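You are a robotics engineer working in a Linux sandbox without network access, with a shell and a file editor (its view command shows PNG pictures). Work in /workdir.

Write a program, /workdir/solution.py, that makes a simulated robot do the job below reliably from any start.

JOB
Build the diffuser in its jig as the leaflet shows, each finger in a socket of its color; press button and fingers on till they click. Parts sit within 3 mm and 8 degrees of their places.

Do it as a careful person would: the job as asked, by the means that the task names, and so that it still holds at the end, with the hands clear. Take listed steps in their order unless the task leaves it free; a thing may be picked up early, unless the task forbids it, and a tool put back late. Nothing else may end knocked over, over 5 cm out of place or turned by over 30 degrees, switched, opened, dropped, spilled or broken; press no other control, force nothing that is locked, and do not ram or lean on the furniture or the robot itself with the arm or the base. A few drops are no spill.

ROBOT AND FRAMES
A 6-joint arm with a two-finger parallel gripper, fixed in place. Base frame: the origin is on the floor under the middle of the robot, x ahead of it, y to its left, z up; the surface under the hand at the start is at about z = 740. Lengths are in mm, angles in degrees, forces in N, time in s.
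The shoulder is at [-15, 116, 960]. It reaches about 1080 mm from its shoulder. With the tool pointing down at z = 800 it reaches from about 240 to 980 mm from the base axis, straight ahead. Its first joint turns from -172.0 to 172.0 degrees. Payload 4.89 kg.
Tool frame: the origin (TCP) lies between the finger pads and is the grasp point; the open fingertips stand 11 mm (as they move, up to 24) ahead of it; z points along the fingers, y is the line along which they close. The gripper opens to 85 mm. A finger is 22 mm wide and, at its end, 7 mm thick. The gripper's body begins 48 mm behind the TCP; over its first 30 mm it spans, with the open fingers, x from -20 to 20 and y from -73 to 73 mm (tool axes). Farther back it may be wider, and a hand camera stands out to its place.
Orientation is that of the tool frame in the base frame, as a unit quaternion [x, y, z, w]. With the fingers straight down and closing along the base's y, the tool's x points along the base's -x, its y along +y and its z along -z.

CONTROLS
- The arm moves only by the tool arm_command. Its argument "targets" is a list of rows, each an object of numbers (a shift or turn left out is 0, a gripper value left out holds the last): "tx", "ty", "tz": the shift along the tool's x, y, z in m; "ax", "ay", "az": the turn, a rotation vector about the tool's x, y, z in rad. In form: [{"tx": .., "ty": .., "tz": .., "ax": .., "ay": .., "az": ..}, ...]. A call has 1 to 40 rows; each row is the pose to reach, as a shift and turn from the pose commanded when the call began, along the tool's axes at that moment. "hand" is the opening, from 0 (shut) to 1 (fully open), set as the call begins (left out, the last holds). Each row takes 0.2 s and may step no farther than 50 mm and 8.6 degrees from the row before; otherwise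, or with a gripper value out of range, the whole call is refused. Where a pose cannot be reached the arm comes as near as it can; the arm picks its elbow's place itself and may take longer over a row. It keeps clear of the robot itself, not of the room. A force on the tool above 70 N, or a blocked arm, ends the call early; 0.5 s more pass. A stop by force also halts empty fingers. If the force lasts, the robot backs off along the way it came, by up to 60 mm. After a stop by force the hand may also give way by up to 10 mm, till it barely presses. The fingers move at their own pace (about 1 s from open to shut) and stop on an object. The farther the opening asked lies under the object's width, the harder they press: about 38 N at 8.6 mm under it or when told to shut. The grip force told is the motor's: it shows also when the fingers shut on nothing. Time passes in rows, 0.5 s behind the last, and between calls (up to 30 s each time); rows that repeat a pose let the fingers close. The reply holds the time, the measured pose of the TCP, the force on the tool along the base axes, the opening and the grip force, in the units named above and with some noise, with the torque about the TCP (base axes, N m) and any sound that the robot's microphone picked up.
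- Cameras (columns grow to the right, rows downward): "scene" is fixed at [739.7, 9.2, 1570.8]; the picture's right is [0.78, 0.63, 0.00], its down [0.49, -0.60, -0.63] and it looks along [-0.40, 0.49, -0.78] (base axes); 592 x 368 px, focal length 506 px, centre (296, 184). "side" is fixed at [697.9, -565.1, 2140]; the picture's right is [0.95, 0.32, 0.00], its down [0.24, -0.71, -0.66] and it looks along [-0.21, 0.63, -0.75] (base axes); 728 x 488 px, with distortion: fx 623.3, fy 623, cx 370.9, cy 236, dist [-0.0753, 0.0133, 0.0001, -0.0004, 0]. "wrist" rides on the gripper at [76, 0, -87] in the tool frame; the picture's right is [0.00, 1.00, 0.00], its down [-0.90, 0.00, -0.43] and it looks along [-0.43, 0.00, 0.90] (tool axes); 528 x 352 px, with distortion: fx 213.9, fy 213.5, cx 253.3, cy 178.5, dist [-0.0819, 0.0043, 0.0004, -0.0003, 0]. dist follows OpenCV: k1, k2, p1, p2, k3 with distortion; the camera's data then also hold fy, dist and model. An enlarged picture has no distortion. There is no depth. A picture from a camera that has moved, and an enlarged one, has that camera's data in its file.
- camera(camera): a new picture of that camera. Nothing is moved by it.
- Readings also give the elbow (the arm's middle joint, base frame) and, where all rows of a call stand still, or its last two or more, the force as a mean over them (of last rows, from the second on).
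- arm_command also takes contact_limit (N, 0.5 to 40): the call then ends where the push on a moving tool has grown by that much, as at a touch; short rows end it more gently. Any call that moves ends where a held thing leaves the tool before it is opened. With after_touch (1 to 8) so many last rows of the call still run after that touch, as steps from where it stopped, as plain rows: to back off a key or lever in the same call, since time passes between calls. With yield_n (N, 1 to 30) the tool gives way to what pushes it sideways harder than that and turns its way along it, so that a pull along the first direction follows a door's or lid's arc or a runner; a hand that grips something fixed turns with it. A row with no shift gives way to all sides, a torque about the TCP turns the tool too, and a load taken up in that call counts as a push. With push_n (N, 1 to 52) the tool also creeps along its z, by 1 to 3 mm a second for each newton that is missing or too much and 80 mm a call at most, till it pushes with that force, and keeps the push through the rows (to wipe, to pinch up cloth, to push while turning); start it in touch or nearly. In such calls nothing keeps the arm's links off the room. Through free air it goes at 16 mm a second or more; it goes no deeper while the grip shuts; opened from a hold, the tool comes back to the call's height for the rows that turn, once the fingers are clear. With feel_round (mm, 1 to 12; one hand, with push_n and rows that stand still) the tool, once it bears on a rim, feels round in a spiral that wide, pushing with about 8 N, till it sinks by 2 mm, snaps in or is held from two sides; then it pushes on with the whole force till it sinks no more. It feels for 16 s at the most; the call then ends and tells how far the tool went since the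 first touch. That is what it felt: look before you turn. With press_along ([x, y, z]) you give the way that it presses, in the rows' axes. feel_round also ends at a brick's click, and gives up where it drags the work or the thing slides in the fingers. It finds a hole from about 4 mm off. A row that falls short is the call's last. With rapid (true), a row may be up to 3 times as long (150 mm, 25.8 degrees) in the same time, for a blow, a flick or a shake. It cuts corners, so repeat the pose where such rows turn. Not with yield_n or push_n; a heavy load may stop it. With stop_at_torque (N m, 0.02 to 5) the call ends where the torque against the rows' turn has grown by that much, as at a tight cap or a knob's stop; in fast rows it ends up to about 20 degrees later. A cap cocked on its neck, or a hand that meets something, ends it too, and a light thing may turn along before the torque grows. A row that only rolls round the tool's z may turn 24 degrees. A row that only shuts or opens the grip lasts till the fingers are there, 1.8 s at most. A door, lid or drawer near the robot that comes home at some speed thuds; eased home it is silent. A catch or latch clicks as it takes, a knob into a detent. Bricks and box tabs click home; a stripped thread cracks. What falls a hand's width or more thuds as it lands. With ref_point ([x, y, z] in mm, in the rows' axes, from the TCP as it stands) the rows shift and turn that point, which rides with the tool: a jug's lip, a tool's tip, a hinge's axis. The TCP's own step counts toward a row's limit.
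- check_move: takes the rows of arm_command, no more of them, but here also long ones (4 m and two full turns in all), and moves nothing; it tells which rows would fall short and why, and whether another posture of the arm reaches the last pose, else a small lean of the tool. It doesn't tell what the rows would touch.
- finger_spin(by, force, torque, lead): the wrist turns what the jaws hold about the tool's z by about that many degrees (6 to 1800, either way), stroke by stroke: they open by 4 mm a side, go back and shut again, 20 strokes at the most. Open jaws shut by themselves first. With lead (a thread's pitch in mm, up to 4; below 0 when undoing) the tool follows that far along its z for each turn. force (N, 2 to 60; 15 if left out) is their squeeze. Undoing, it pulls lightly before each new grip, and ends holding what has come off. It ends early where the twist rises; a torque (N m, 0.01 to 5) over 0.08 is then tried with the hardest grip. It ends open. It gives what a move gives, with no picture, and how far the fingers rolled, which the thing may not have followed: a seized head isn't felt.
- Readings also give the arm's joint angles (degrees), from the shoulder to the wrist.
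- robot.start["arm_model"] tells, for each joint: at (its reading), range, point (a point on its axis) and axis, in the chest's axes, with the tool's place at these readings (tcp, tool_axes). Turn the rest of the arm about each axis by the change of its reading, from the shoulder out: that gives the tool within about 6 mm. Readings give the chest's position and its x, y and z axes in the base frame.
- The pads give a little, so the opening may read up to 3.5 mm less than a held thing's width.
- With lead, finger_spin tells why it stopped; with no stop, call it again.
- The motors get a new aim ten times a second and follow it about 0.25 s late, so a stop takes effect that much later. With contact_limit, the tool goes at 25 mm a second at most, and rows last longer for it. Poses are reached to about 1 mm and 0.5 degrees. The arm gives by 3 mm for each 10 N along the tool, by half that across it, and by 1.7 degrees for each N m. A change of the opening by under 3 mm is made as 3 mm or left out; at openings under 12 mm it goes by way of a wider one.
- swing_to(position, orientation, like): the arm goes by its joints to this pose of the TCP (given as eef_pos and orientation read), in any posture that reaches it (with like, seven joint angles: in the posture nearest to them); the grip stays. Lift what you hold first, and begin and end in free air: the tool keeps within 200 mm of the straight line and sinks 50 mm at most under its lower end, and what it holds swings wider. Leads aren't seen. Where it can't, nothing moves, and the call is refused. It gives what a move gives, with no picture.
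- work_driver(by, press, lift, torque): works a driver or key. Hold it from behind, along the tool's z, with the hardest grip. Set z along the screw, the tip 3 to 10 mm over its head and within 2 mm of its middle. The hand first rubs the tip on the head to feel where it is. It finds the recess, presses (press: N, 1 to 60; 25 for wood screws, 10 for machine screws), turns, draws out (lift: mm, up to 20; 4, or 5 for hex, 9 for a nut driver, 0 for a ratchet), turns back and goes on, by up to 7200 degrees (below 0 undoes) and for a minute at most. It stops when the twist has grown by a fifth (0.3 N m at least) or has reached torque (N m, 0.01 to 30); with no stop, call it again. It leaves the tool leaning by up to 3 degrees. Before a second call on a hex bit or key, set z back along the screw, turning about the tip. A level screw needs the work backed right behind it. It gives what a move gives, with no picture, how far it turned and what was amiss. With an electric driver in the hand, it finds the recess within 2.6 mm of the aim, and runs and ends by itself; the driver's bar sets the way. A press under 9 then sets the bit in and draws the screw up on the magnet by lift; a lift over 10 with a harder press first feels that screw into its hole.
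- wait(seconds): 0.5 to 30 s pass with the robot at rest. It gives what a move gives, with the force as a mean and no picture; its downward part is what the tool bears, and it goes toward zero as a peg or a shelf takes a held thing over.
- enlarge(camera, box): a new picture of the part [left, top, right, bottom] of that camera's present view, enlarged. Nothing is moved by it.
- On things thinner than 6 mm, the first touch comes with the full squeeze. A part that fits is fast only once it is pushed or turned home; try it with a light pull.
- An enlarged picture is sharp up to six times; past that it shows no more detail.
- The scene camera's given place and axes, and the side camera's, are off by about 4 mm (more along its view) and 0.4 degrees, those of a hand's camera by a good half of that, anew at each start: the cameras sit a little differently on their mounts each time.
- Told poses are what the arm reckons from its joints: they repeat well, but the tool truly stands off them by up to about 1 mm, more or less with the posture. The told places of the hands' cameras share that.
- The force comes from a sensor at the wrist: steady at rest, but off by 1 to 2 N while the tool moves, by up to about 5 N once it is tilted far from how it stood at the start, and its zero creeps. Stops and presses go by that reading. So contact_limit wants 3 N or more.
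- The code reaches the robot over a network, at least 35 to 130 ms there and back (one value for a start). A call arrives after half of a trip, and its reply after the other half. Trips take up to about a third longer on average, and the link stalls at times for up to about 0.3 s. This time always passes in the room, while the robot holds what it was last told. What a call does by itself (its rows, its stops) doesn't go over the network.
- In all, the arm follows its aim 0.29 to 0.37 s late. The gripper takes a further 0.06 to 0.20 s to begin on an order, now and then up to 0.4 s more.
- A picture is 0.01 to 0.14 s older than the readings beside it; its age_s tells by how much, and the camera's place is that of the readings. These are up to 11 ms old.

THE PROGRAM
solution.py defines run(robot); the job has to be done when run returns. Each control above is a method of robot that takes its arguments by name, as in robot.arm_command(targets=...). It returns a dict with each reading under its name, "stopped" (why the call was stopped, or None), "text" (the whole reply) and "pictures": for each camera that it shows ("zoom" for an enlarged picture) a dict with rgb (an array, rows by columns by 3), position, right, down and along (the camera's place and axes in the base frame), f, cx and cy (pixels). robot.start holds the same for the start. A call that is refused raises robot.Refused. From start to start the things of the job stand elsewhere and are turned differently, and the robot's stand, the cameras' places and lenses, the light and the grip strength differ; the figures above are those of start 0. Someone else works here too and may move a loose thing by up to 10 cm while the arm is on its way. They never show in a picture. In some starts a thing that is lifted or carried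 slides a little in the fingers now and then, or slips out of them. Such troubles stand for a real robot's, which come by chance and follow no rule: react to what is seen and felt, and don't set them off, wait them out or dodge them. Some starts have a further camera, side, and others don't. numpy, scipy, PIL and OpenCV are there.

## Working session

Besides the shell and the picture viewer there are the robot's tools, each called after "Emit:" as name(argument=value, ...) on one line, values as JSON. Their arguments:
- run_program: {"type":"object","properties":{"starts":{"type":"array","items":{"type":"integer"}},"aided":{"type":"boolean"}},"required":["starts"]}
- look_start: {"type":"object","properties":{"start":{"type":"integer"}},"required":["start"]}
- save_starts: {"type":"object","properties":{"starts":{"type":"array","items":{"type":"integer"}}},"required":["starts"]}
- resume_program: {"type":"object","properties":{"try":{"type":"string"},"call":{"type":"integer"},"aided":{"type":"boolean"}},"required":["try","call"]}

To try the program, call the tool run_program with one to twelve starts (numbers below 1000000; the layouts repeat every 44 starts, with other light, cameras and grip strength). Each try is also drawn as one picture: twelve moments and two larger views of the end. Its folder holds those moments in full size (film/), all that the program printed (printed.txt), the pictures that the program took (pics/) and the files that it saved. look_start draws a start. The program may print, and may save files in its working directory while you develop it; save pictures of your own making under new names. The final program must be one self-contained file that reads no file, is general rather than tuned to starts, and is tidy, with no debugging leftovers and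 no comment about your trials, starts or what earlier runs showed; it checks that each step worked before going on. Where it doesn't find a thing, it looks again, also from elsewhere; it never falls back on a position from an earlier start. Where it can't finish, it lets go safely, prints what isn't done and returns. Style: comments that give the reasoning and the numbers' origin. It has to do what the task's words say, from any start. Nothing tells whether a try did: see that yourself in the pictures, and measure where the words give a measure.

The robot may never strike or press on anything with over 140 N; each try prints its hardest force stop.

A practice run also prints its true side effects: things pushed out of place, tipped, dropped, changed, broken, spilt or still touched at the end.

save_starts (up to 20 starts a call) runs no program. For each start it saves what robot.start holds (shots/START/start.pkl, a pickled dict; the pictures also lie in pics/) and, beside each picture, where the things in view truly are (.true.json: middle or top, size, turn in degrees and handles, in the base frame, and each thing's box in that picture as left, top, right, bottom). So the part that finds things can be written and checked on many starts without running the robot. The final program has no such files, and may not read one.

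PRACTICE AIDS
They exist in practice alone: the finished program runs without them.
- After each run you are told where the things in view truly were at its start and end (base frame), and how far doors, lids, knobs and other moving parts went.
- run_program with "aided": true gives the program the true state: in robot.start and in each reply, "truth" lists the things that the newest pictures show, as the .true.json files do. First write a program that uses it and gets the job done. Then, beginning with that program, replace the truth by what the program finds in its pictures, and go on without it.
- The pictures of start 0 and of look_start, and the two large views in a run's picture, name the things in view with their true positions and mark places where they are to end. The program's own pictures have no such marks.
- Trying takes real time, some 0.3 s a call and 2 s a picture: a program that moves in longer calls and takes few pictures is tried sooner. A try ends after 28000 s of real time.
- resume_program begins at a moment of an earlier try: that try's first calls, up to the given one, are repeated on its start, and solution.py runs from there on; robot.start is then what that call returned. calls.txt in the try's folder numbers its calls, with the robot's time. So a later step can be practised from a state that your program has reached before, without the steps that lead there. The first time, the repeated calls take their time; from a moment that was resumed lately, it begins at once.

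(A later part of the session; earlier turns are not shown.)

```bash
cd /workdir/dev; cat src/10_head.py src/20_vision.py
```

```text
"""Builds the hair-dryer diffuser in its jig.

The leaflet's order is: bowl (it stands in the jig), air baffle over the post,
face plate, centre button, three long pink fingers, three short teal fingers.

The hand's camera does the measuring; it is first calibrated on the six holes
of the finger rack. Fingers lie on the bench but go in upright, so each one is
taken with a leaning hand, swung upright, stood in the rack, and taken again
from above for a straight push into its socket. One that leaves the hand no
room for that is first rolled clear or laid in the open.

Lengths are in mm, angles in degrees, forces in N. Sizes of parts and of the
station were measured in calibrated close-ups; sizes of the hand come from its
description and from photographs of it.
"""
import contextlib
import copy
import itertools
from dataclasses import dataclass, replace
from functools import cached_property, lru_cache, partial

import cv2
import numpy as np
from scipy import ndimage
from scipy.optimize import least_squares
from scipy.spatial.transform import Rotation

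UP = np.array([0.0, 0.0, 1.0])
NOMINAL_TABLE = 740.0       # from the task; refined by the calibration

# Heights are over the bench top.
RACK_TOP, RACK_HALF, RACK_HOLE = 12.0, np.array([41.0, 66.0]), 5.3
RACK_HOLES = np.array([(x, y, RACK_TOP) for y in (-50, 0, 50) for x in (25, -25)])
RIM_TOP, RIM_RADIUS, RIM_INSIDE, POST_TOP = 92.0, 61.4, 58.6, 112.0
PLATE_FACE, PLATE_RADIUS, SOCKET_CIRCLE, SOCKET_RING = 8.0, 58.5, 40.0, 9.4
PEG, FINGER_RADIUS, BUTTON_RADIUS = 8.0, 7.0, 11.0
# Height of each part's underside when it is home.
SEAT = {"baffle": 56.5, "plate": 79.0, "button": 101.5}
FACE_HOME = SEAT["plate"] + PLATE_FACE

# Outlines as (height, radius). A finger's heights count from its shoulder.
FINGER_PEG = {"pink": [(-8, 3.1), (-6.5, 4.4), (0, 4.4)],
              "teal": [(-8, 2.1), (-6.5, 3.4), (0, 3.4)]}
FINGER_BODY = {"pink": [(0, 6.9), (12, 6.9), (24, 5.9), (34, 4.7), (35.6, 3.1)],
               "teal": [(0, 6.9), (11.5, 6.9), (18, 5.7), (23.7, 4.1), (24.7, 2.6)]}
BUTTON_BODY = [(0, 10.8), (13.5, 11), (16.3, 9), (17.4, 0.5)]
# The long finger rests on its taper, tip down; the short one lies level.
FINGER_DIP = {"pink": 5.0, "teal": 0.0}
FINGER_TOP = {colour: body[-1][0] for colour, body in FINGER_BODY.items()}
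DISCS, FINGERS = ("baffle", "plate"), ("pink", "teal")
ORDER = DISCS + ("button",) + FINGERS
# Height of the middle of each part, peg included.
MIDDLE = {"baffle": 12.5, "plate": 11.0, "button": 8.7, **{c: (FINGER_TOP[c] - PEG) / 2 for c in FINGERS}}
# What the pads close on in an upright part: its width, and how low they may go (3 to 4 mm
# over the flange or floor).
HUB = {"baffle": (16, 6.5), "plate": (24, 11.0), "button": (22, 3.5), "pink": (14, 3.0), "teal": (14, 3.0)}
# Things as obstacles: tubes about their axis, as (bottom, top, inner radius, outer radius).
# The bowl is a cone on a collar, so it overhangs the bench. Its post has a shoulder for the baffle.
SOLIDS = {"bowl": [(0, 35, 0, 41), (35, 45, 33, 41), (45, 55, 41, 49), (55, 65, 48, 56),
                   (65, SEAT["plate"], 53, RIM_RADIUS), (65, RIM_TOP, RIM_INSIDE, RIM_RADIUS),
                   (0, SEAT["baffle"], 0, 7), (0, POST_TOP, 0, 4)],
          "baffle": [(0, 3, 0, 24), (3, 25, 0, 8)],
          "plate": [(0, PLATE_FACE, 0, PLATE_RADIUS), (PLATE_FACE, 22, 0, 12)],
          "button": [(0, 17.4, 0, BUTTON_RADIUS)],
          **{c: [(-PEG, 0, 0, FINGER_PEG[c][-1][1]), (0, FINGER_TOP[c], 0, FINGER_RADIUS)] for c in FINGERS}}
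NAMES = {"baffle": "air baffle", "plate": "face plate", "button": "centre button",
         "pink": "long finger", "teal": "short finger"}


class Setback(Exception):
    """A step did not work out; it may be tried again."""


class GiveUp(Exception):
    """The job cannot be finished."""


def heading(angle):
    return np.array([np.cos(np.radians(angle)), np.sin(np.radians(angle)), 0.0])


def bearing(vector):
    return float(np.degrees(np.arctan2(vector[1], vector[0])))


def wrap(angle, period=360.0):
    return (angle + period / 2) % period - period / 2


def norm(vectors):
    return np.linalg.norm(vectors, axis=-1)


def angle_between(a, b):
    return float(np.degrees(np.arctan2(norm(np.cross(a, b)), a @ b)))


def turn(degrees):
    return Rotation.from_rotvec(np.radians(degrees)).as_matrix()


def level(point, z):
    return np.array([point[0], point[1], z], float)


# ---------------------------------------------------------------- pictures

class View:
    """A picture with its camera; mount is the camera's shift and turn from its told pose."""

    def __init__(self, picture, mount=np.zeros(6), white=np.ones(3)):
        self.told_p = np.array(picture["position"], float)
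        axes = np.array([picture["right"], picture["down"], picture["along"]], float).T
        self.told_R = Rotation.from_matrix(axes).as_matrix()
        self.focal = np.array([picture["f"], picture.get("fy") or picture["f"]], float)
        self.centre = np.array([picture["cx"], picture["cy"]], float)
        self.dist = picture.get("dist")
        self.rgb = (np.asarray(picture["rgb"]) / white).astype(np.float32)
        self.burnt = 250 / white        # the camera clips at 255, give or take its grain
        self.size = np.array(self.rgb.shape[1::-1])
        self.remount(mount)

    def remount(self, mount):
        self.p = self.told_p + self.told_R @ mount[:3]
        self.R = self.told_R @ turn(mount[3:])

    def depth(self, points):
        return (points - self.p) @ self.R[:, 2]

    def project(self, points):
        local = (points - self.p) @ self.R
        x, y = np.moveaxis(local[..., :2] / np.maximum(local[..., 2:], 1e-3), -1, 0)
        if self.dist is not None:
            k1, k2, p1, p2, k3 = self.dist
            rr = np.minimum(x * x + y * y, 3.5)     # the lens model folds back farther out
            k = 1 + k1 * rr + k2 * rr ** 2 + k3 * rr ** 3
            x, y = (x * k + 2 * p1 * x * y + p2 * (rr + 2 * x * x),
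                    y * k + 2 * p2 * x * y + p1 * (rr + 2 * y * y))
        return self.centre + self.focal * np.stack([x, y], -1)

    def shows(self, points, margin=0.0):
        pixel = self.project(points)
        return ((pixel > margin) & (pixel < self.size - margin)).all(-1)

    def sample(self, pixels):
        """Colours at a grid of pixel positions; NaN outside the picture."""
        x, y = np.moveaxis(np.clip(pixels - 0.5, -9, 9999).astype(np.float32), -1, 0)
        return cv2.remap(self.rgb, x.copy(), y.copy(), cv2.INTER_LINEAR, borderValue=(np.nan,) * 3)

    def silhouette(self, points):
        """The mask of a convex body."""
        hull = cv2.convexHull(np.rint(np.clip(self.project(points), -5e3, 5e3)).astype(np.int32))
        return cv2.fillConvexPoly(np.zeros(self.rgb.shape[:2], np.uint8), hull, 1) > 0

    def blank(self, points):
        self.rgb[self.silhouette(points)] = np.nan

    def without(self, bodies, rim=2.0):
        """A copy with these bodies (their points) and a rim round them taken out."""
        view = copy.deepcopy(self)
        for points in bodies:
            view.blank(swollen(points, rim))
        return view

    def from_above(self, centre, half, step):
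        """The level plane through centre, to scale: its colours and its points."""
        ticks = np.arange(-half, half + step / 2, step)
        x, y = np.meshgrid(ticks, ticks)
        points = centre + np.stack([x, y, 0 * x], -1)
        return self.sample(self.project(points)), points


def swollen(points, rim):
    return np.concatenate([points + shift for shift in rim * np.r_[np.eye(3), -np.eye(3)]])


def tone(rgb, name):
    """How much of a part's colour a pixel has. Pink is told from the red box by its blue."""
    r, g, b = np.moveaxis(rgb, -1, 0)
    if name == "pink":
        return np.minimum(r - g, 3 * (b - g))
    if name == "teal":
        return np.minimum(g - r, b - r)
    return -g       # "dark"


def purity(rgb, name):
    """Tone apart from brightness: about 0.27 on a finger, under 0.05 on bench and mats."""
    return np.nan_to_num(tone(rgb, name) / (rgb.sum(-1) + 0.1))


def could_be(rgb, kind):
    """Pixels of a finger's colour; or pale enough for the baffle in the bowl, where all else is under 0.3."""
    return purity(rgb, kind) > 0.12 if kind in FINGERS else np.nan_to_num(rgb.min(-1)) > 0.33


def disc(radius):
    return cv2.getStructuringElement(cv2.MORPH_ELLIPSE, (2 * round(radius) + 1,) * 2)


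def blobs(mask, points, smallest, largest):
    """The points of each connected patch whose area (mm2) lies within the limits."""
    labels, _ = ndimage.label(mask)
    cell = norm(points[0, 1] - points[0, 0]) ** 2
    found = []
    for number, window in enumerate(ndimage.find_objects(labels), 1):
        patch = points[window][labels[window] == number]
        if smallest <= len(patch) * cell <= largest:
            found.append(patch)
    return found


def dark_spots(rgb, points, across, ratio):
    """Mask of spots up to so many mm across that are darker than all round them."""
    step = norm(points[0, 1] - points[0, 0])
    green = cv2.GaussianBlur(np.nan_to_num(rgb[..., 1]), (0, 0), 0.7)
    ground = cv2.morphologyEx(green, cv2.MORPH_CLOSE, disc(across / 2 / step))
    return (green < ratio * ground) & np.isfinite(rgb[..., 1])


# ------------------------------------------------------ fitting the models

def lathe(profile, at=(0.0, 0.0)):
    """Points on the circles of a round piece about the z axis."""
    angle = np.linspace(0, 2 * np.pi, 72, endpoint=False)
    return np.concatenate([np.c_[at[0] + r * np.cos(angle), at[1] + r * np.sin(angle), z + 0 * angle]
                           for z, r in profile])


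def socket_offset(index):
    """Socket 0 is pink and lies on the plate's x axis; the colours alternate."""
    return SOCKET_CIRCLE * heading(60 * index)


def socket_colour(index):
    return ("pink", "teal")[index % 2]


# A model is a list of convex pieces, each with the tone that is higher inside
# its outline than outside ("any" where that depends on what lies behind).
MODELS = {
    "hole": [(lathe([(0, RACK_HOLE)]), "dark")],
    "bowl": [(lathe([(RIM_TOP, RIM_INSIDE)]), "dark"), (lathe([(RIM_TOP, RIM_RADIUS)]), "any")],
    "baffle": [(lathe([(0, 24), (3, 24)]), "any"), (lathe([(3, 8), (25, 8)]), "any")],
    "button": [(lathe(BUTTON_BODY), "dark")],
    "hub": [(lathe([(22, 12)]), "any")],
    "plate": [(lathe([(PLATE_FACE, SOCKET_RING)], socket_offset(k)), socket_colour(k)) for k in range(6)],
    **{c: [(lathe(FINGER_PEG[c]), c), (lathe(FINGER_BODY[c]), c)] for c in FINGERS},
}
# The baffle also shows the end that faces the camera.
BAFFLE_TOP = [(lathe([(25, 4.5)]), "dark"), (lathe([(25, 8)]), "any")]
BAFFLE_UNDERSIDE = [(lathe([(0, 4.5)]), "any")]


@dataclass(eq=False)
class Thing:
    """A part and its pose: p is the middle of its underside (a finger's shoulder), R's z its axis."""
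    kind: str
    p: np.ndarray
    R: np.ndarray
    match: float = 0.0      # share of the model's outline that the picture confirmed

    @property
    def axis(self):
        return self.R[:, 2]

    @property
    def upright(self):
        return self.axis[2] > 0.94

    @property
    def lean(self):
        return angle_between(self.axis, UP)

    @property
    def propped(self):
        """Is it a disc that has come to rest on something else than its underside?"""
        return self.kind in DISCS and self.lean > 4

    @property
    def middle(self):
        return self.place(MIDDLE[self.kind] * UP)

    def moved(self, change):
        """After a shift along and a turn about its own axes."""
        return Thing(self.kind, self.p + self.R @ change[:3], self.R @ turn(change[3:]))

    def place(self, points):
        return self.p + points @ self.R.T

    def own(self, points):
        """Points in its own coordinates."""
        return (points - self.p) @ self.R

    def carried_by(self, tool):
        """From the tool's coordinates to the room's."""
        return Thing(self.kind, tool.place(self.p), tool.R @ self.R, self.match)

    def seen_from(self, tool):
        """From the room's coordinates to the tool's."""
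        return Thing(self.kind, tool.own(self.p), tool.R.T @ self.R, self.match)


def outline(view, thing):
    """Points along the model's visible outline: (own coordinates, outward normals, tone) a piece."""
    pieces = MODELS[thing.kind]
    if thing.kind == "baffle":
        pieces = pieces + (BAFFLE_TOP if thing.own(view.p)[2] > 0 else BAFFLE_UNDERSIDE)
    pixels = [view.project(thing.place(points)).astype(np.float32) for points, _ in pieces]
    hulls = [cv2.convexHull(pixel, returnPoints=False)[:, 0] for pixel in pixels]
    scale = view.focal[0] / view.depth(thing.p)
    for k, (points, name) in enumerate(pieces):
        loop = np.append(hulls[k], hulls[k][0])
        edges = np.diff(pixels[k][loop], axis=0)
        run = np.append(0, np.cumsum(norm(edges)))
        at = np.linspace(0, run[-1], int(np.clip(run[-1] / scale / 0.8, 24, 120)), endpoint=False)
        own = np.stack([np.interp(at, run, column) for column in points[loop].T], -1)
        edge = edges[np.searchsorted(run, at, "right") - 1]
        normals = np.c_[edge[:, 1], -edge[:, 0]] / norm(edge)[:, None]
        pixel = view.project(thing.place(own))
        normals *= np.sign(((pixel - pixel.mean(0)) * normals).sum(1))[:, None]
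        keep = np.ones(len(own), bool)
        if k < 2 and thing.kind in FINGERS + ("baffle",):       # its two pieces each cover a stretch of the other
            other = pixels[1 - k][hulls[1 - k]]
            keep = np.array([cv2.pointPolygonTest(other, tuple(u), True) < -0.4 * scale for u in pixel])
        if keep.any():
            yield own[keep], normals[keep], name


def find_edges(view, thing, span):
    """Seeks the picture's edge within span mm of each outline point.

    Gives the points, their normals, the edge pixels, px per mm, which are real edges,
    and which are in sight at all.
    """
    found = []
    offsets = np.arange(-span - 1, span + 1.01, 0.05)
    for own, normals, name in outline(view, thing):
        world = thing.place(own)
        scale = view.focal[0] / view.depth(world)
        line = view.project(world)[:, None] + (normals * scale[:, None])[:, None] * offsets[:, None]
        colours = view.sample(line)
        blur = max(0.2, 1.2 / scale.mean()) / 0.05
        change = partial(ndimage.gaussian_filter1d, sigma=blur, axis=1, order=1)
        # White on white may burn out in all channels but one, or in all.
        slope = abs(change(colours)).max(-1) if name == "any" else -change(tone(colours, name))
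        in_sight = np.isfinite(slope[:, len(offsets) // 2]) & ~(colours > view.burnt).all((1, 2))
        slope = np.nan_to_num(slope)
        peaks = (slope[:, 1:-1] >= slope[:, :-2]) & (slope[:, 1:-1] > slope[:, 2:])
        best = 1 + (slope[:, 1:-1] * peaks * np.exp(-0.5 * (offsets[1:-1] / span) ** 2)).argmax(1)
        rows = np.arange(len(own))
        # An edge is a step of at least 3.5 % of the bench's white; grain stays under that.
        step = slope[rows, best] * blur * np.sqrt(2 * np.pi)
        found.append((own, normals, line[rows, best], scale, in_sight & (step > 0.035), in_sight))
    return [np.concatenate(column) for column in zip(*found)]


def track(views, guess, freedom, spans=(3.0, 1.5, 0.8, 0.6)):
    """Fits a thing's outline to the pictures' edges.

    freedom is how far the guess may be off: mm along, then degrees about, its own axes.
    """
    change, freedom = np.zeros(6), np.array(freedom, float)
    for span in spans:
        edges = [find_edges(view, guess.moved(change), span) for view in views]
        real, in_sight = (np.concatenate([e[k] for e in edges]) for k in (4, 5))

        def gaps(trial):
            thing = guess.moved(trial)
            return np.concatenate([((view.project(thing.place(own)) - seen) * normals).sum(1) / scale
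                                   for view, (own, normals, seen, scale, _, _) in zip(views, edges)])

        def errors(trial):
            # Far edges belong to something else and count for less and less. Neighbouring
            # points err alike, so each is trusted to 0.5 mm only against the guess.
            gap, soft = gaps(trial)[real], span / 3
            return np.append(np.sign(gap) * soft * np.sqrt(np.log1p((gap / soft) ** 2)) / 0.5,
                             trial / freedom)

        change = least_squares(errors, change, x_scale=np.minimum(freedom, 1), max_nfev=15).x
    thing = guess.moved(change)
    thing.match = float(np.sum(real & (abs(gaps(change)) < 0.4)) / max(in_sight.sum(), len(real) / 4))
    return thing


# Freedoms of a thing that stands, of a plate, of a finger that lies (its x is down), and of anything.
STANDING, FLAT = (9, 9, 0.1, 0.1, 0.1, 0.1), (9, 9, 0.1, 0.1, 0.1, 20)
LYING, FREE = (0.1, 9, 9, 30, 0.2, 0.1), (9, 9, 9, 30, 30, 5)
# On the post; the button's one outline cannot tell height and lean as well.
ON_POST = {"baffle": (3, 3, 9, 3, 3, 0.1), "plate": (3, 3, 9, 3, 3, 9), "button": (2, 2, 0.1, 0.1, 0.1, 0.1)}


def resting_freedom(part):
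    return FREE if part.propped else FLAT if part.kind == "plate" else STANDING if abs(part.axis[2]) > 0.94 else LYING


def lying_finger(colour, shoulder, angle, floor):
    """A finger at rest on a floor, its tip toward angle."""
    dip = FINGER_DIP[colour]
    rise = FINGER_RADIUS * np.cos(np.radians(dip)) + FINGER_BODY[colour][1][0] * np.sin(np.radians(dip))
    return Thing(colour, level(shoulder, floor + rise), turn(angle * UP) @ turn([0, 90 + dip, 0]))


def floor_under(finger):
    """The floor that a finger would lie flat on."""
    return finger.p[2] - lying_finger(finger.kind, finger.p, 0, 0.0).p[2]


def lies_flat(finger):
    return abs(finger.lean - 90 - FINGER_DIP[finger.kind]) < 4


def part_along(kind, middle, axis):
    R = turn(bearing(axis) * UP) @ turn([0, angle_between(axis, UP), 0])
    return Thing(kind, middle - MIDDLE[kind] * R[:, 2], R)


def rest_poses(rough):
    """The ways in which a part that was spotted from afar may rest."""
    if rough.kind == "button":
        floor = level(rough.middle, solid_points(rough)[:, 2].min())
        return [Thing("button", floor, np.eye(3))] + [part_along("button", floor + BUTTON_RADIUS * UP, heading(angle))
                                                      for angle in range(0, 360, 30)]
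    if rough.upright or rough.kind in DISCS:
        return [rough]
    shoulder = rough.place(2 * MIDDLE[rough.kind] * UP)     # a finger's patch of colour can be read end for end
    return [rough, lying_finger(rough.kind, shoulder, bearing(-rough.axis), floor_under(rough))]


def best_rest_pose(view, rough):
    best = max((track([view], guess, resting_freedom(guess)) for guess in rest_poses(rough)), key=lambda fit: fit.match)
    if best.kind == "button" and best.upright:
        # On its dome it has much the same outline, but shows its bore, which is as wide as the rack's holes.
        bore = Thing("hole", best.place(2 * MIDDLE["button"] * UP), np.eye(3))
        if track([view], bore, ON_POST["button"]).match > 0.6:
            return track([view], part_along("button", best.middle, -UP), STANDING)
    return best


def as_balls(kind):
    """A finger or the baffle as a cluster of balls: their centres and radii."""
    if kind == "baffle":
        flange = lathe([(1.5, 20), (1.5, 13)])[::4]
        return np.r_[flange, np.outer((8, 14, 20), UP)], np.r_[np.full(len(flange), 4.5), 8, 8, 8]
    heights = np.linspace(-PEG + 3, FINGER_TOP[kind] - 3, 10)
    return np.outer(heights, UP), np.interp(heights, *np.transpose(FINGER_PEG[kind] + FINGER_BODY[kind]))


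def poses_from_silhouettes(views, rough):
    """Likely poses of a part that may stand, lie or lean any way, from views of two sides."""
    kind, patches = rough.kind, []
    for view in views:
        mask = ndimage.binary_opening(could_be(view.rgb, kind), disc(2))
        if not mask.any():
            return []
        labels, _ = ndimage.label(mask)
        pixels = np.argwhere(mask)[:, ::-1] + 0.5
        # The patch with the most pixels within a finger's length of where it is expected.
        reach = 25 * view.focal[0] / view.depth(rough.middle)
        weights = np.exp(-(norm(pixels - view.project(rough.middle)) / reach) ** 2)
        pixels = pixels[labels[mask] == np.bincount(labels[mask], weights).argmax()]
        patches.append(pixels[::len(pixels) // 200 + 1])
    means = np.array([patch.mean(0) for patch in patches])
    middle = least_squares(lambda p: np.ravel([view.project(p) for view in views] - means), rough.middle).x
    # The balls should cover the patches, and lie on them. The best guesses are scattered anew, ever less.
    centres, radii = as_balls(kind)
    random = np.random.default_rng(0)
    axes, middles = random.normal(size=(600, 3)), middle + random.normal(0, 2, (600, 3))
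    for spread in (0.3, 0.15, 0.08, 0.0):
        axes /= norm(axes)[:, None]
        guesses = [part_along(kind, *pair) for pair in zip(middles, axes)]
        balls = np.array([guess.place(centres) for guess in guesses])
        scores = 0
        for view, patch in zip(views, patches):
            pixels, scale = view.project(balls), view.focal[0] / view.depth(middle)
            gaps = norm(pixels[:, :, None] - patch) / scale
            colours = view.sample(pixels)
            scores += (gaps < radii[:, None] + 0.5).any(1).mean(1)
            scores += np.where(np.isfinite(colours[..., 0]), could_be(colours, kind), 0.7).mean(1)
        best = np.repeat(np.argsort(-scores)[:20], 30)
        axes = axes[best] + random.normal(0, spread, (600, 3))
        middles = middles[best] + random.normal(0, 12 * spread, (600, 3))
    # End for end, a finger has much the same outline; so has the baffle turned over about its flange.
    pivot = centres[0, 2] if kind == "baffle" else MIDDLE[kind]
    likely = [guesses[k] for k in best[:301:150]]
    return likely + [guess.moved(np.array([0, 0, 2 * pivot, 180, 0, 0])) for guess in likely]
```

```bash
cd /workdir/dev; cat src/25_spotting.py src/30_arm.py
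```

```text
# ------------------------------------------------- spotting things from afar

def spot_rack(view, table, robot_at):
    """The rack, a 2 x 3 grid of holes in a board paler than its mat, or None."""
    middle = view.p + view.R[:, 2] * (table + RACK_TOP - view.p[2]) / view.R[2, 2]
    step = max(0.8, 0.7 * view.depth(middle) / view.focal[0])
    rgb, points = view.from_above(middle, 400 * step, step)
    spots = np.reshape([patch.mean(0) for patch in blobs(dark_spots(rgb, points, 24, 0.75), points, 35, 260)], (-1, 3))
    board = np.array([(x, y, RACK_TOP) for x in (-33, 0, 33) for y in (-60, -25, 25, 60)])
    around = np.array([(x, y, 0) for x in (-56, 0, 56) for y in (-82, -25, 25, 82) if x or abs(y) > 80])
    best, best_score = None, 0.0
    for a, b in zip(*np.nonzero(abs(norm(spots[:, None] - spots) - 50) < 4)):
        R = turn((bearing(spots[b] - spots[a]) - 90) * UP)
        if R[:, 1] @ (spots[a] - robot_at) < 0:     # its y axis is the one that leads away from the robot
            continue
        for hole in RACK_HOLES[:4]:
            rack = Thing("rack", spots[a] - R @ hole, R)
            gaps = norm(rack.place(RACK_HOLES)[:, None] - spots)
            hits = gaps.min(1) < 5
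            if hits.sum() < 4:                      # fingers may stand in a hole or two
                continue
            pale, dim = (np.nan_to_num(view.sample(view.project(rack.place(grid))[None])[0, :, 1])
                         for grid in (board, around))
            contrast = np.percentile(pale, 20) / (np.median(dim) + 1e-3)
            score = hits.sum() + min(contrast, 2)
            if contrast > 1.25 and score > best_score:
                seen, own = spots[gaps.argmin(1)][hits], RACK_HOLES[hits]
                twist = np.sum(((seen - seen.mean(0)) @ [1, 1j, 0]) * np.conj((own - own.mean(0)) @ [1, 1j, 0]))
                R_fit = turn(np.degrees(np.angle(twist)) * UP)
                best, best_score = Thing("rack", seen.mean(0) - R_fit @ own.mean(0), R_fit), score
    return best


def spot_plates(rgb, points, floor):
    """Plates, by their ring of pink and teal sockets 40 mm apart."""
    rings = {colour: np.reshape([patch.mean(0) for patch in blobs(purity(rgb, colour) > 0.1, points, 70, 340)], (-1, 3))
             for colour in FINGERS}
    found = []
    for pink in rings["pink"]:
        for teal in rings["teal"][abs(norm(rings["teal"] - pink) - SOCKET_CIRCLE) < 4]:
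            for side in (120, -120):
                angle = bearing(teal - pink) + side
                plate = Thing("plate", level(pink - SOCKET_CIRCLE * heading(angle), floor), turn(angle * UP))
                hits = sum(norm((rings[socket_colour(k)] - plate.place(socket_offset(k)))[:, :2]).min() < 6
                           for k in range(6))
                if hits >= 4 and all(norm(other.p - plate.p) > 30 for other in found):
                    found.append(plate)
    return found


def spot_propped_plates(view, table):
    """A plate that is not flat on the bench. From any side, the teal rings lie opposite the pink ones."""
    pixels = np.dstack(np.meshgrid(*map(np.arange, view.size))) + 0.5
    pink, teal = (np.reshape([patch.mean(0) for patch in blobs(purity(view.rgb, colour) > 0.1, pixels, 25, 9999)], (-1, 2))
                  for colour in FINGERS)
    sockets = np.array([socket_offset(k) + PLATE_FACE * UP for k in (0, 2, 4, 3, 5, 1)])
    fits = []
    for three in map(np.array, itertools.combinations(pink, 3) if len(teal) else ()):
        three = three[::1 if np.linalg.det(three[1:] - three[0]) < 0 else -1]      # anticlockwise: seen from its face
        size = norm(three - three.mean(0)).max()
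        gaps = norm((2 * three.mean(0) - three)[:, None] - teal)
        if gaps.min(1).max() < 0.3 * size and len(set(gaps.argmin(1))) == 3:      # perspective shifts them a little
            rings = np.r_[three, teal[gaps.argmin(1)]]
            for R, p in zip(*cv2.solvePnPGeneric(sockets, (rings - view.centre) / view.focal, np.eye(3), None,
                                                 flags=cv2.SOLVEPNP_IPPE)[1:3]):
                plate = Thing("plate", view.p + view.R @ p[:, 0], view.R @ cv2.Rodrigues(R)[0])
                fits.append((norm(view.project(plate.place(sockets)) - rings).max() / size, plate))
    # The leaflet's pictures of it are smaller than life, so they seem to lie under the bench.
    plates = [track([view], plate, FREE) for miss, plate in fits if miss < 0.08 and plate.p[2] > table - 10]
    best = max(plates, key=lambda plate: plate.match, default=None)
    return [best] if best and best.match > 0.6 and (best.propped or best.p[2] > table + 9) else []


@lru_cache(maxsize=None)
def finger_stencil(colour, angle):
    """A lying finger from above at 1 px a mm, shoulder in the middle: positive on it, negative round it."""
    shape = np.zeros((81, 81), np.uint8)
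    finger = lying_finger(colour, np.zeros(3), angle, 0.0)
    for points, _ in MODELS[colour]:
        corners = np.rint((finger.place(points)[:, :2] + 40) * 16).astype(np.int32)
        cv2.fillConvexPoly(shape, cv2.convexHull(corners), 1, shift=4)
    border = cv2.dilate(shape, disc(3)) - shape
    return ((shape - 0.6 * border) / shape.sum()).astype(np.float32)


def spot_fingers(rgb, points, colour, floor, least=0.55):
    """Lying fingers in a top view at 1 px a mm. A patch may hold several that touch."""
    labels, _ = ndimage.label(could_be(rgb, colour))
    found = []
    for number, window in enumerate(ndimage.find_objects(labels), 1):
        window = tuple(slice(max(side.start - 5, 0), side.stop + 5) for side in window)
        mask, places = (labels[window] == number).astype(np.float32), points[window]
        while 150 < mask.sum() < 1900:      # from half a short finger to three long ones
            scores = [cv2.filter2D(mask, -1, finger_stencil(colour, angle), borderType=cv2.BORDER_CONSTANT)
                      for angle in range(0, 360, 10)]
            k, row, column = np.unravel_index(np.argmax(scores), np.shape(scores))
            if scores[k][row, column] < least:
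                break
            found.append(lying_finger(colour, places[row, column], 10 * k, floor))
            mask[distance_to(found[-1], places) < 2] = 0
    return found


def spot_strays(rgb, points, floor, smallest):
    """Patches of a finger's colour of any shape; each is taken for a finger on its peg for now."""
    return [Thing(colour, level(patch.mean(0), floor + PEG), np.eye(3)) for colour in FINGERS
            for patch in blobs(ndimage.binary_opening(could_be(rgb, colour), disc(2)), points, smallest, 1200)]


def socket_filled(view, socket):
    """An empty socket has a dark mouth in its coloured ring; a finger covers it."""
    mouth, ring = (np.nanmedian(tone(view.sample(view.project(socket.place(lathe([(0, radius)])))[None]), socket.kind))
                   for radius in (1.0, SOCKET_RING - 1))
    return bool(mouth > 0.4 * ring)


def spot_standing_fingers(view, holes):
    """Fingers that stand in these holes: their colour shows all along the axis."""
    found = []
    for hole in holes:
        for colour in FINGERS:
            pixels = view.project(hole + np.linspace(0, FINGER_TOP[colour], 8)[:, None] * UP)
            if np.mean(could_be(view.sample(pixels[None]), colour)) > 0.8:
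                found.append(Thing(colour, hole, np.eye(3)))
    return found


def spot_buttons(rgb, points, floor):
    """A grey patch with paler or more coloured ground all round it. Its gloss can be as bright as the mat."""
    smooth = cv2.GaussianBlur(rgb, (0, 0), 1.0)
    pale, coloured = smooth[..., 1], np.ptp(smooth, axis=-1) / (smooth.mean(-1) + 0.1)      # about 0.13 on the mat
    # In any pose the patch is over 12 mm across; seen aslant it reaches up to 18 mm from its middle.
    palest, most_coloured = (cv2.dilate(np.nan_to_num(layer, nan=9), disc(6)) for layer in (pale, coloured))
    rows, columns = np.nonzero((palest < 0.85) & (most_coloured < 0.11))
    ring = np.rint(lathe([(0, 18)])[::4, :2]).astype(int) + 18
    ground = [np.pad(layer, 18, constant_values=np.nan)[rows + ring[:, :1], columns + ring[:, 1:]]
              for layer in (pale, coloured)]
    differs = (ground[0] > 1.25 * palest[rows, columns]) | (ground[1] > most_coloured[rows, columns] + 0.05)
    mask = np.zeros(pale.shape, bool)
    mask[rows, columns] = differs.sum(0) >= 0.8 * np.maximum(np.isfinite(ground[0]).sum(0), 10)
    return [Thing("button", level(patch.mean(0), floor), np.eye(3)) for patch in blobs(mask, points, 12, 300)]


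def spot_baffles(rgb, points, floor):
    """The baffle shows best by its dark bore (64 mm2) in a pale hub."""
    colourless = np.maximum(purity(rgb, "pink"), purity(rgb, "teal")) < 0.12
    mask = dark_spots(rgb, points, 13, 0.5) & ndimage.binary_erosion(colourless, disc(4))
    return [Thing("baffle", level(patch.mean(0), floor), np.eye(3)) for patch in blobs(mask, points, 30, 100)
            if norm(patch - patch.mean(0)).max() < 1.6 * np.sqrt(len(patch) / np.pi)]       # about round


def box_distance(excess):
    """Signed distance from a box, given by how much points exceed it along each axis."""
    return norm(np.maximum(excess, 0)) + np.minimum(excess.max(-1), 0)


def distance_to(thing, points):
    own = thing.own(points)
    r, z = norm(own[..., :2]), own[..., 2]
    return np.min([box_distance(np.stack([np.maximum(r - outer, inner - r) if inner else r - outer,
                                          np.maximum(bottom - z, z - top)], -1))
                   for bottom, top, inner, outer in SOLIDS[thing.kind]], axis=0)


def extents(kind):
    """A part's bottom and top along its axis, and its greatest width."""
    return SOLIDS[kind][0][0], SOLIDS[kind][-1][1], 2 * max(outer for *_, outer in SOLIDS[kind])


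def solid_points(thing):
    return thing.place(lathe([(z, outer) for bottom, top, _, outer in SOLIDS[thing.kind] for z in (bottom, top)])[::3])


# ------------------------------------------------------------ hand and arm

FULL_OPENING, PAD_HALF = 85.0, 11.0
CAMERA_AT = np.array([75.7, 0.0, -87.0])
TIP_LINE = 0.06     # the fingertips show from 3.5 degrees under the camera's axis on


@dataclass(frozen=True, eq=False)
class Pose:
    """A tool pose with the closing line level.

    yaw is the heading of the camera's side; it is not wrapped, so that a move
    never turns through the last joint's stop. tilt swings the fingers toward
    that heading, which lifts the camera.
    """
    p: np.ndarray
    yaw: float
    tilt: float = 0.0

    @cached_property
    def R(self):
        ahead = heading(self.yaw)
        return np.c_[ahead, np.cross(-UP, ahead), -UP] @ turn([0, self.tilt, 0])

    def shifted(self, shift):
        return Pose(self.p + shift, self.yaw, self.tilt)

    def at(self, point):
        return Pose(np.array(point, float), self.yaw, self.tilt)

    def place(self, points):
        return self.p + points @ self.R.T

    def own(self, points):
        return (points - self.p) @ self.R

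    def line_to(self, goal, step=45.0, angle=8.0):
        """Evenly spaced poses up to goal; the defaults stay under a row's 50 mm and 8.6 degrees."""
        swing = np.hypot(goal.yaw - self.yaw, goal.tilt - self.tilt)
        count = max(1, int(np.ceil(max(norm(goal.p - self.p) / step, swing / angle))))
        return [Pose(self.p + t * (goal.p - self.p), self.yaw + t * (goal.yaw - self.yaw),
                     self.tilt + t * (goal.tilt - self.tilt)) for t in np.arange(1, count + 1) / count]


def tip_lead(opening):
    """How far the fingertips stand ahead of the TCP; they swing on 57.5 mm links (checked by touch)."""
    return np.sqrt(57.5 ** 2 - (opening / 2 - 5.7) ** 2) - 33.4


def tip_drop(opening, tilt):
    """How far the pads' lowest corner lies under the TCP."""
    return tip_lead(opening) * np.cos(np.radians(tilt)) + PAD_HALF * abs(np.sin(np.radians(tilt)))


def box_points(low, high, spacing):
    ticks = [np.linspace(a, b, int(np.ceil((b - a) / spacing)) + 1) for a, b in zip(low, high)]
    return np.stack(np.meshgrid(*ticks), -1).reshape(-1, 3)


@lru_cache(maxsize=None)
def hand_points(opening):
    """Points over the hand's surface in tool coordinates: (the pads' ends, all the rest)."""
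    gap, tip = opening / 2, tip_lead(opening)
    pad = box_points([-PAD_HALF, gap, tip - 8], [PAD_HALF, gap + 7, tip], 4)
    # Sections of a finger as (z, half width, inner y, outer y), from pad to housing.
    sections = np.array([(tip - 8, 11, gap, gap + 14), (tip - 36, 12, gap, gap + 15),
                         (tip - 48, 20, gap, gap + 31), (-68, 20, 10, max(66, gap + 31)),
                         (-92, 20, 10, max(66, gap + 31))])
    links = []
    for z in np.arange(sections[0, 0], sections[-1, 0], -7):
        half, inner, outer = (np.interp(-z, -sections[:, 0], sections[:, k]) for k in (1, 2, 3))
        links += [(x, y, z) for x in (-half, 0, half) for y in (inner, (inner + outer) / 2, outer)]
    mirror = np.array([1, -1, 1])
    housing = lathe([(-64, 22)] + [(z, 39) for z in range(-85, -200, -22)])[::4]
    camera = CAMERA_AT + box_points([-14, -14, -27], [14, 14, 1], 14) @ turn([0, -25.5, 0]).T
    back_box = box_points([-58, -13, -122], [-36, 13, -72], 13)
    return np.r_[pad, pad * mirror], np.r_[links, links * mirror, housing, camera, back_box]


def jaw_points(opening, width):
    """Points that fill the space which the pads sweep as they close on a width, and give by 4 mm."""
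    tip = tip_lead(opening)
    swept = box_points([-PAD_HALF, width / 2 - 4, tip - 36], [PAD_HALF, opening / 2, tip], 5)
    return np.r_[swept, swept * [1, -1, 1]]


class Linkage:
    """Closed-form reach of the elbow-up arm, with its lengths taken from the arm model."""

    def __init__(self, start):
        model = start["arm_model"]
        chest = np.array(start["chest position"], float)
        points, tcp = chest + np.array(model["point"]), chest + np.array(model["tcp"])
        self.base = points[0]
        out, side = heading(model["at"][0]), heading(model["at"][0] + 90)
        flat = [np.array([(p - self.base) @ out, p[2]]) for p in points]
        self.upper, self.fore = norm(flat[3] - flat[1]), norm(flat[4] - flat[3])
        self.offset = (points[6] - self.base) @ side
        self.tool = (tcp - points[5]) @ np.array(model["tool_axes"])[2]
        wrist = tcp - self.tool * np.array(model["tool_axes"])[2]
        self.link = norm(wrist - points[5])

    def homeward(self, point):
        """The yaw with the last joint in mid-range: the camera faces the robot."""
        return bearing(point - self.base) + 172

    def wrist(self, pose):
        """Middles of the three wrist housings, or None if the pose is out of easy reach."""
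        x, _, z = pose.R.T
        last = pose.p - self.tool * z
        spoke = (last - self.base)[:2]
        if norm(spoke) < 1.3 * self.offset:
            return None
        swing = bearing(spoke) - np.degrees(np.arcsin(self.offset / norm(spoke)))
        side = heading(swing + 90)
        link = np.cross(side, z)
        if norm(link) < 0.45:       # within 27 degrees of the wrist's singular pose
            return None
        link /= norm(link)
        middle = last + self.link * link
        span = np.hypot((middle - self.base) @ heading(swing), middle[2] - self.base[2])
        bend = (span ** 2 - self.upper ** 2 - self.fore ** 2) / (2 * self.upper * self.fore)
        roll = np.degrees(np.arctan2(np.cross(link, x) @ z, link @ x))
        # The elbow's range is 2 to 164 degrees and the last joint's +-175; keep inside.
        if not np.cos(np.radians(152)) < bend < np.cos(np.radians(11)) or abs(roll) > 169:
            return None
        return np.array([last, middle, middle - self.offset * side])


class Arm:
    """Sends poses as rows and keeps track of the commanded pose that rows count from."""

    def __init__(self, robot):
        self.robot = robot
        self.reading = robot.start
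        self.linkage = Linkage(robot.start)
        self.opening = self.width
        self.clicked = False
        self.pose = Pose(self.p, self.linkage.homeward(self.p))
        self.resume_from_reading()

    @property
    def p(self):
        return np.array(self.reading["eef_pos"], float)

    @property
    def width(self):
        return float(self.reading["gripper_width"])

    @property
    def force(self):
        return np.array(self.reading["contact_force"], float)

    @property
    def tool(self):
        """The pose as read; it lies up to 1 mm off the commanded one."""
        return Thing("tool", self.p, Rotation.from_quat(self.reading["orientation"]).as_matrix())

    def resume_from_reading(self):
        self.R = self.tool.R
        yaw = self.pose.yaw + wrap(bearing(self.R[:, 1]) + 90 - self.pose.yaw)
        self.pose = Pose(self.p, yaw, float(np.degrees(np.arctan2(self.R[:, 2] @ heading(yaw), -self.R[2, 2]))))

    def rows(self, poses):
        return [dict(zip(("tx", "ty", "tz", "ax", "ay", "az"),
                         map(float, np.r_[(pose.p - self.pose.p) @ self.R / 1000,
                                          Rotation.from_matrix(self.R.T @ pose.R).as_rotvec()])))
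                for pose in poses]

    def send(self, poses, **options):
        """Runs the poses; False if the arm was stopped or fell short on the way."""
        for first in range(0, len(poses), 40):
            part = poses[first:first + 40]
            self.reading = self.robot.arm_command(targets=self.rows(part), **options)
            heard = [line for line in self.reading["text"].splitlines() if line.startswith("heard")]
            self.clicked |= any("snap" in line or "click" in line for line in heard)
            # A load bends the arm off its aim; without one, such a gap means that it fell short.
            short = norm(self.p - part[-1].p) > 8 and norm(self.force) < 6 and first + 40 >= len(poses)
            if self.reading["stopped"] or short or "out of reach" in self.reading["text"]:
                self.stopped_on(part)
                return False
            self.pose, self.R = part[-1], part[-1].R
        return True

    def stopped_on(self, poses):
        """After a touch the commanded pose lies on the rows' line, else it is the measured one."""
        way = poses[-1].p - self.pose.p
        if "lies on" in self.reading["text"] and norm(way) > 0:
            self.pose = self.pose.shifted(way * ((self.p - self.pose.p) @ way) / (way @ way))
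        else:
            self.resume_from_reading()

    def set_hand(self, opening):
        """Opens to so many mm, or shuts with 0. The call lasts till the fingers are there."""
        if opening == 0 or abs(opening - self.width) > 1:
            self.send([self.pose], hand=opening / FULL_OPENING)
        self.opening = self.width

    def slide(self, point, step=12.0):
        """A short straight move that ends at rest."""
        goal = self.pose.at(point)
        return self.send(self.pose.line_to(goal, step) + [goal])

    def feel(self, point, limit, step=5.0):
        """Goes straight toward point; True if it met a push of limit N on the way."""
        return not self.send(self.pose.line_to(self.pose.at(point), step), contact_limit=limit)

    def centre_on(self, point):
        """Takes out the sideways part of the arm's standing error, as far as joint friction lets it."""
        for _ in range(3):
            error = level(point - self.p, 0)
            if norm(error) < 0.55:
                break
            self.slide(self.pose.p + 0.8 * error)
```

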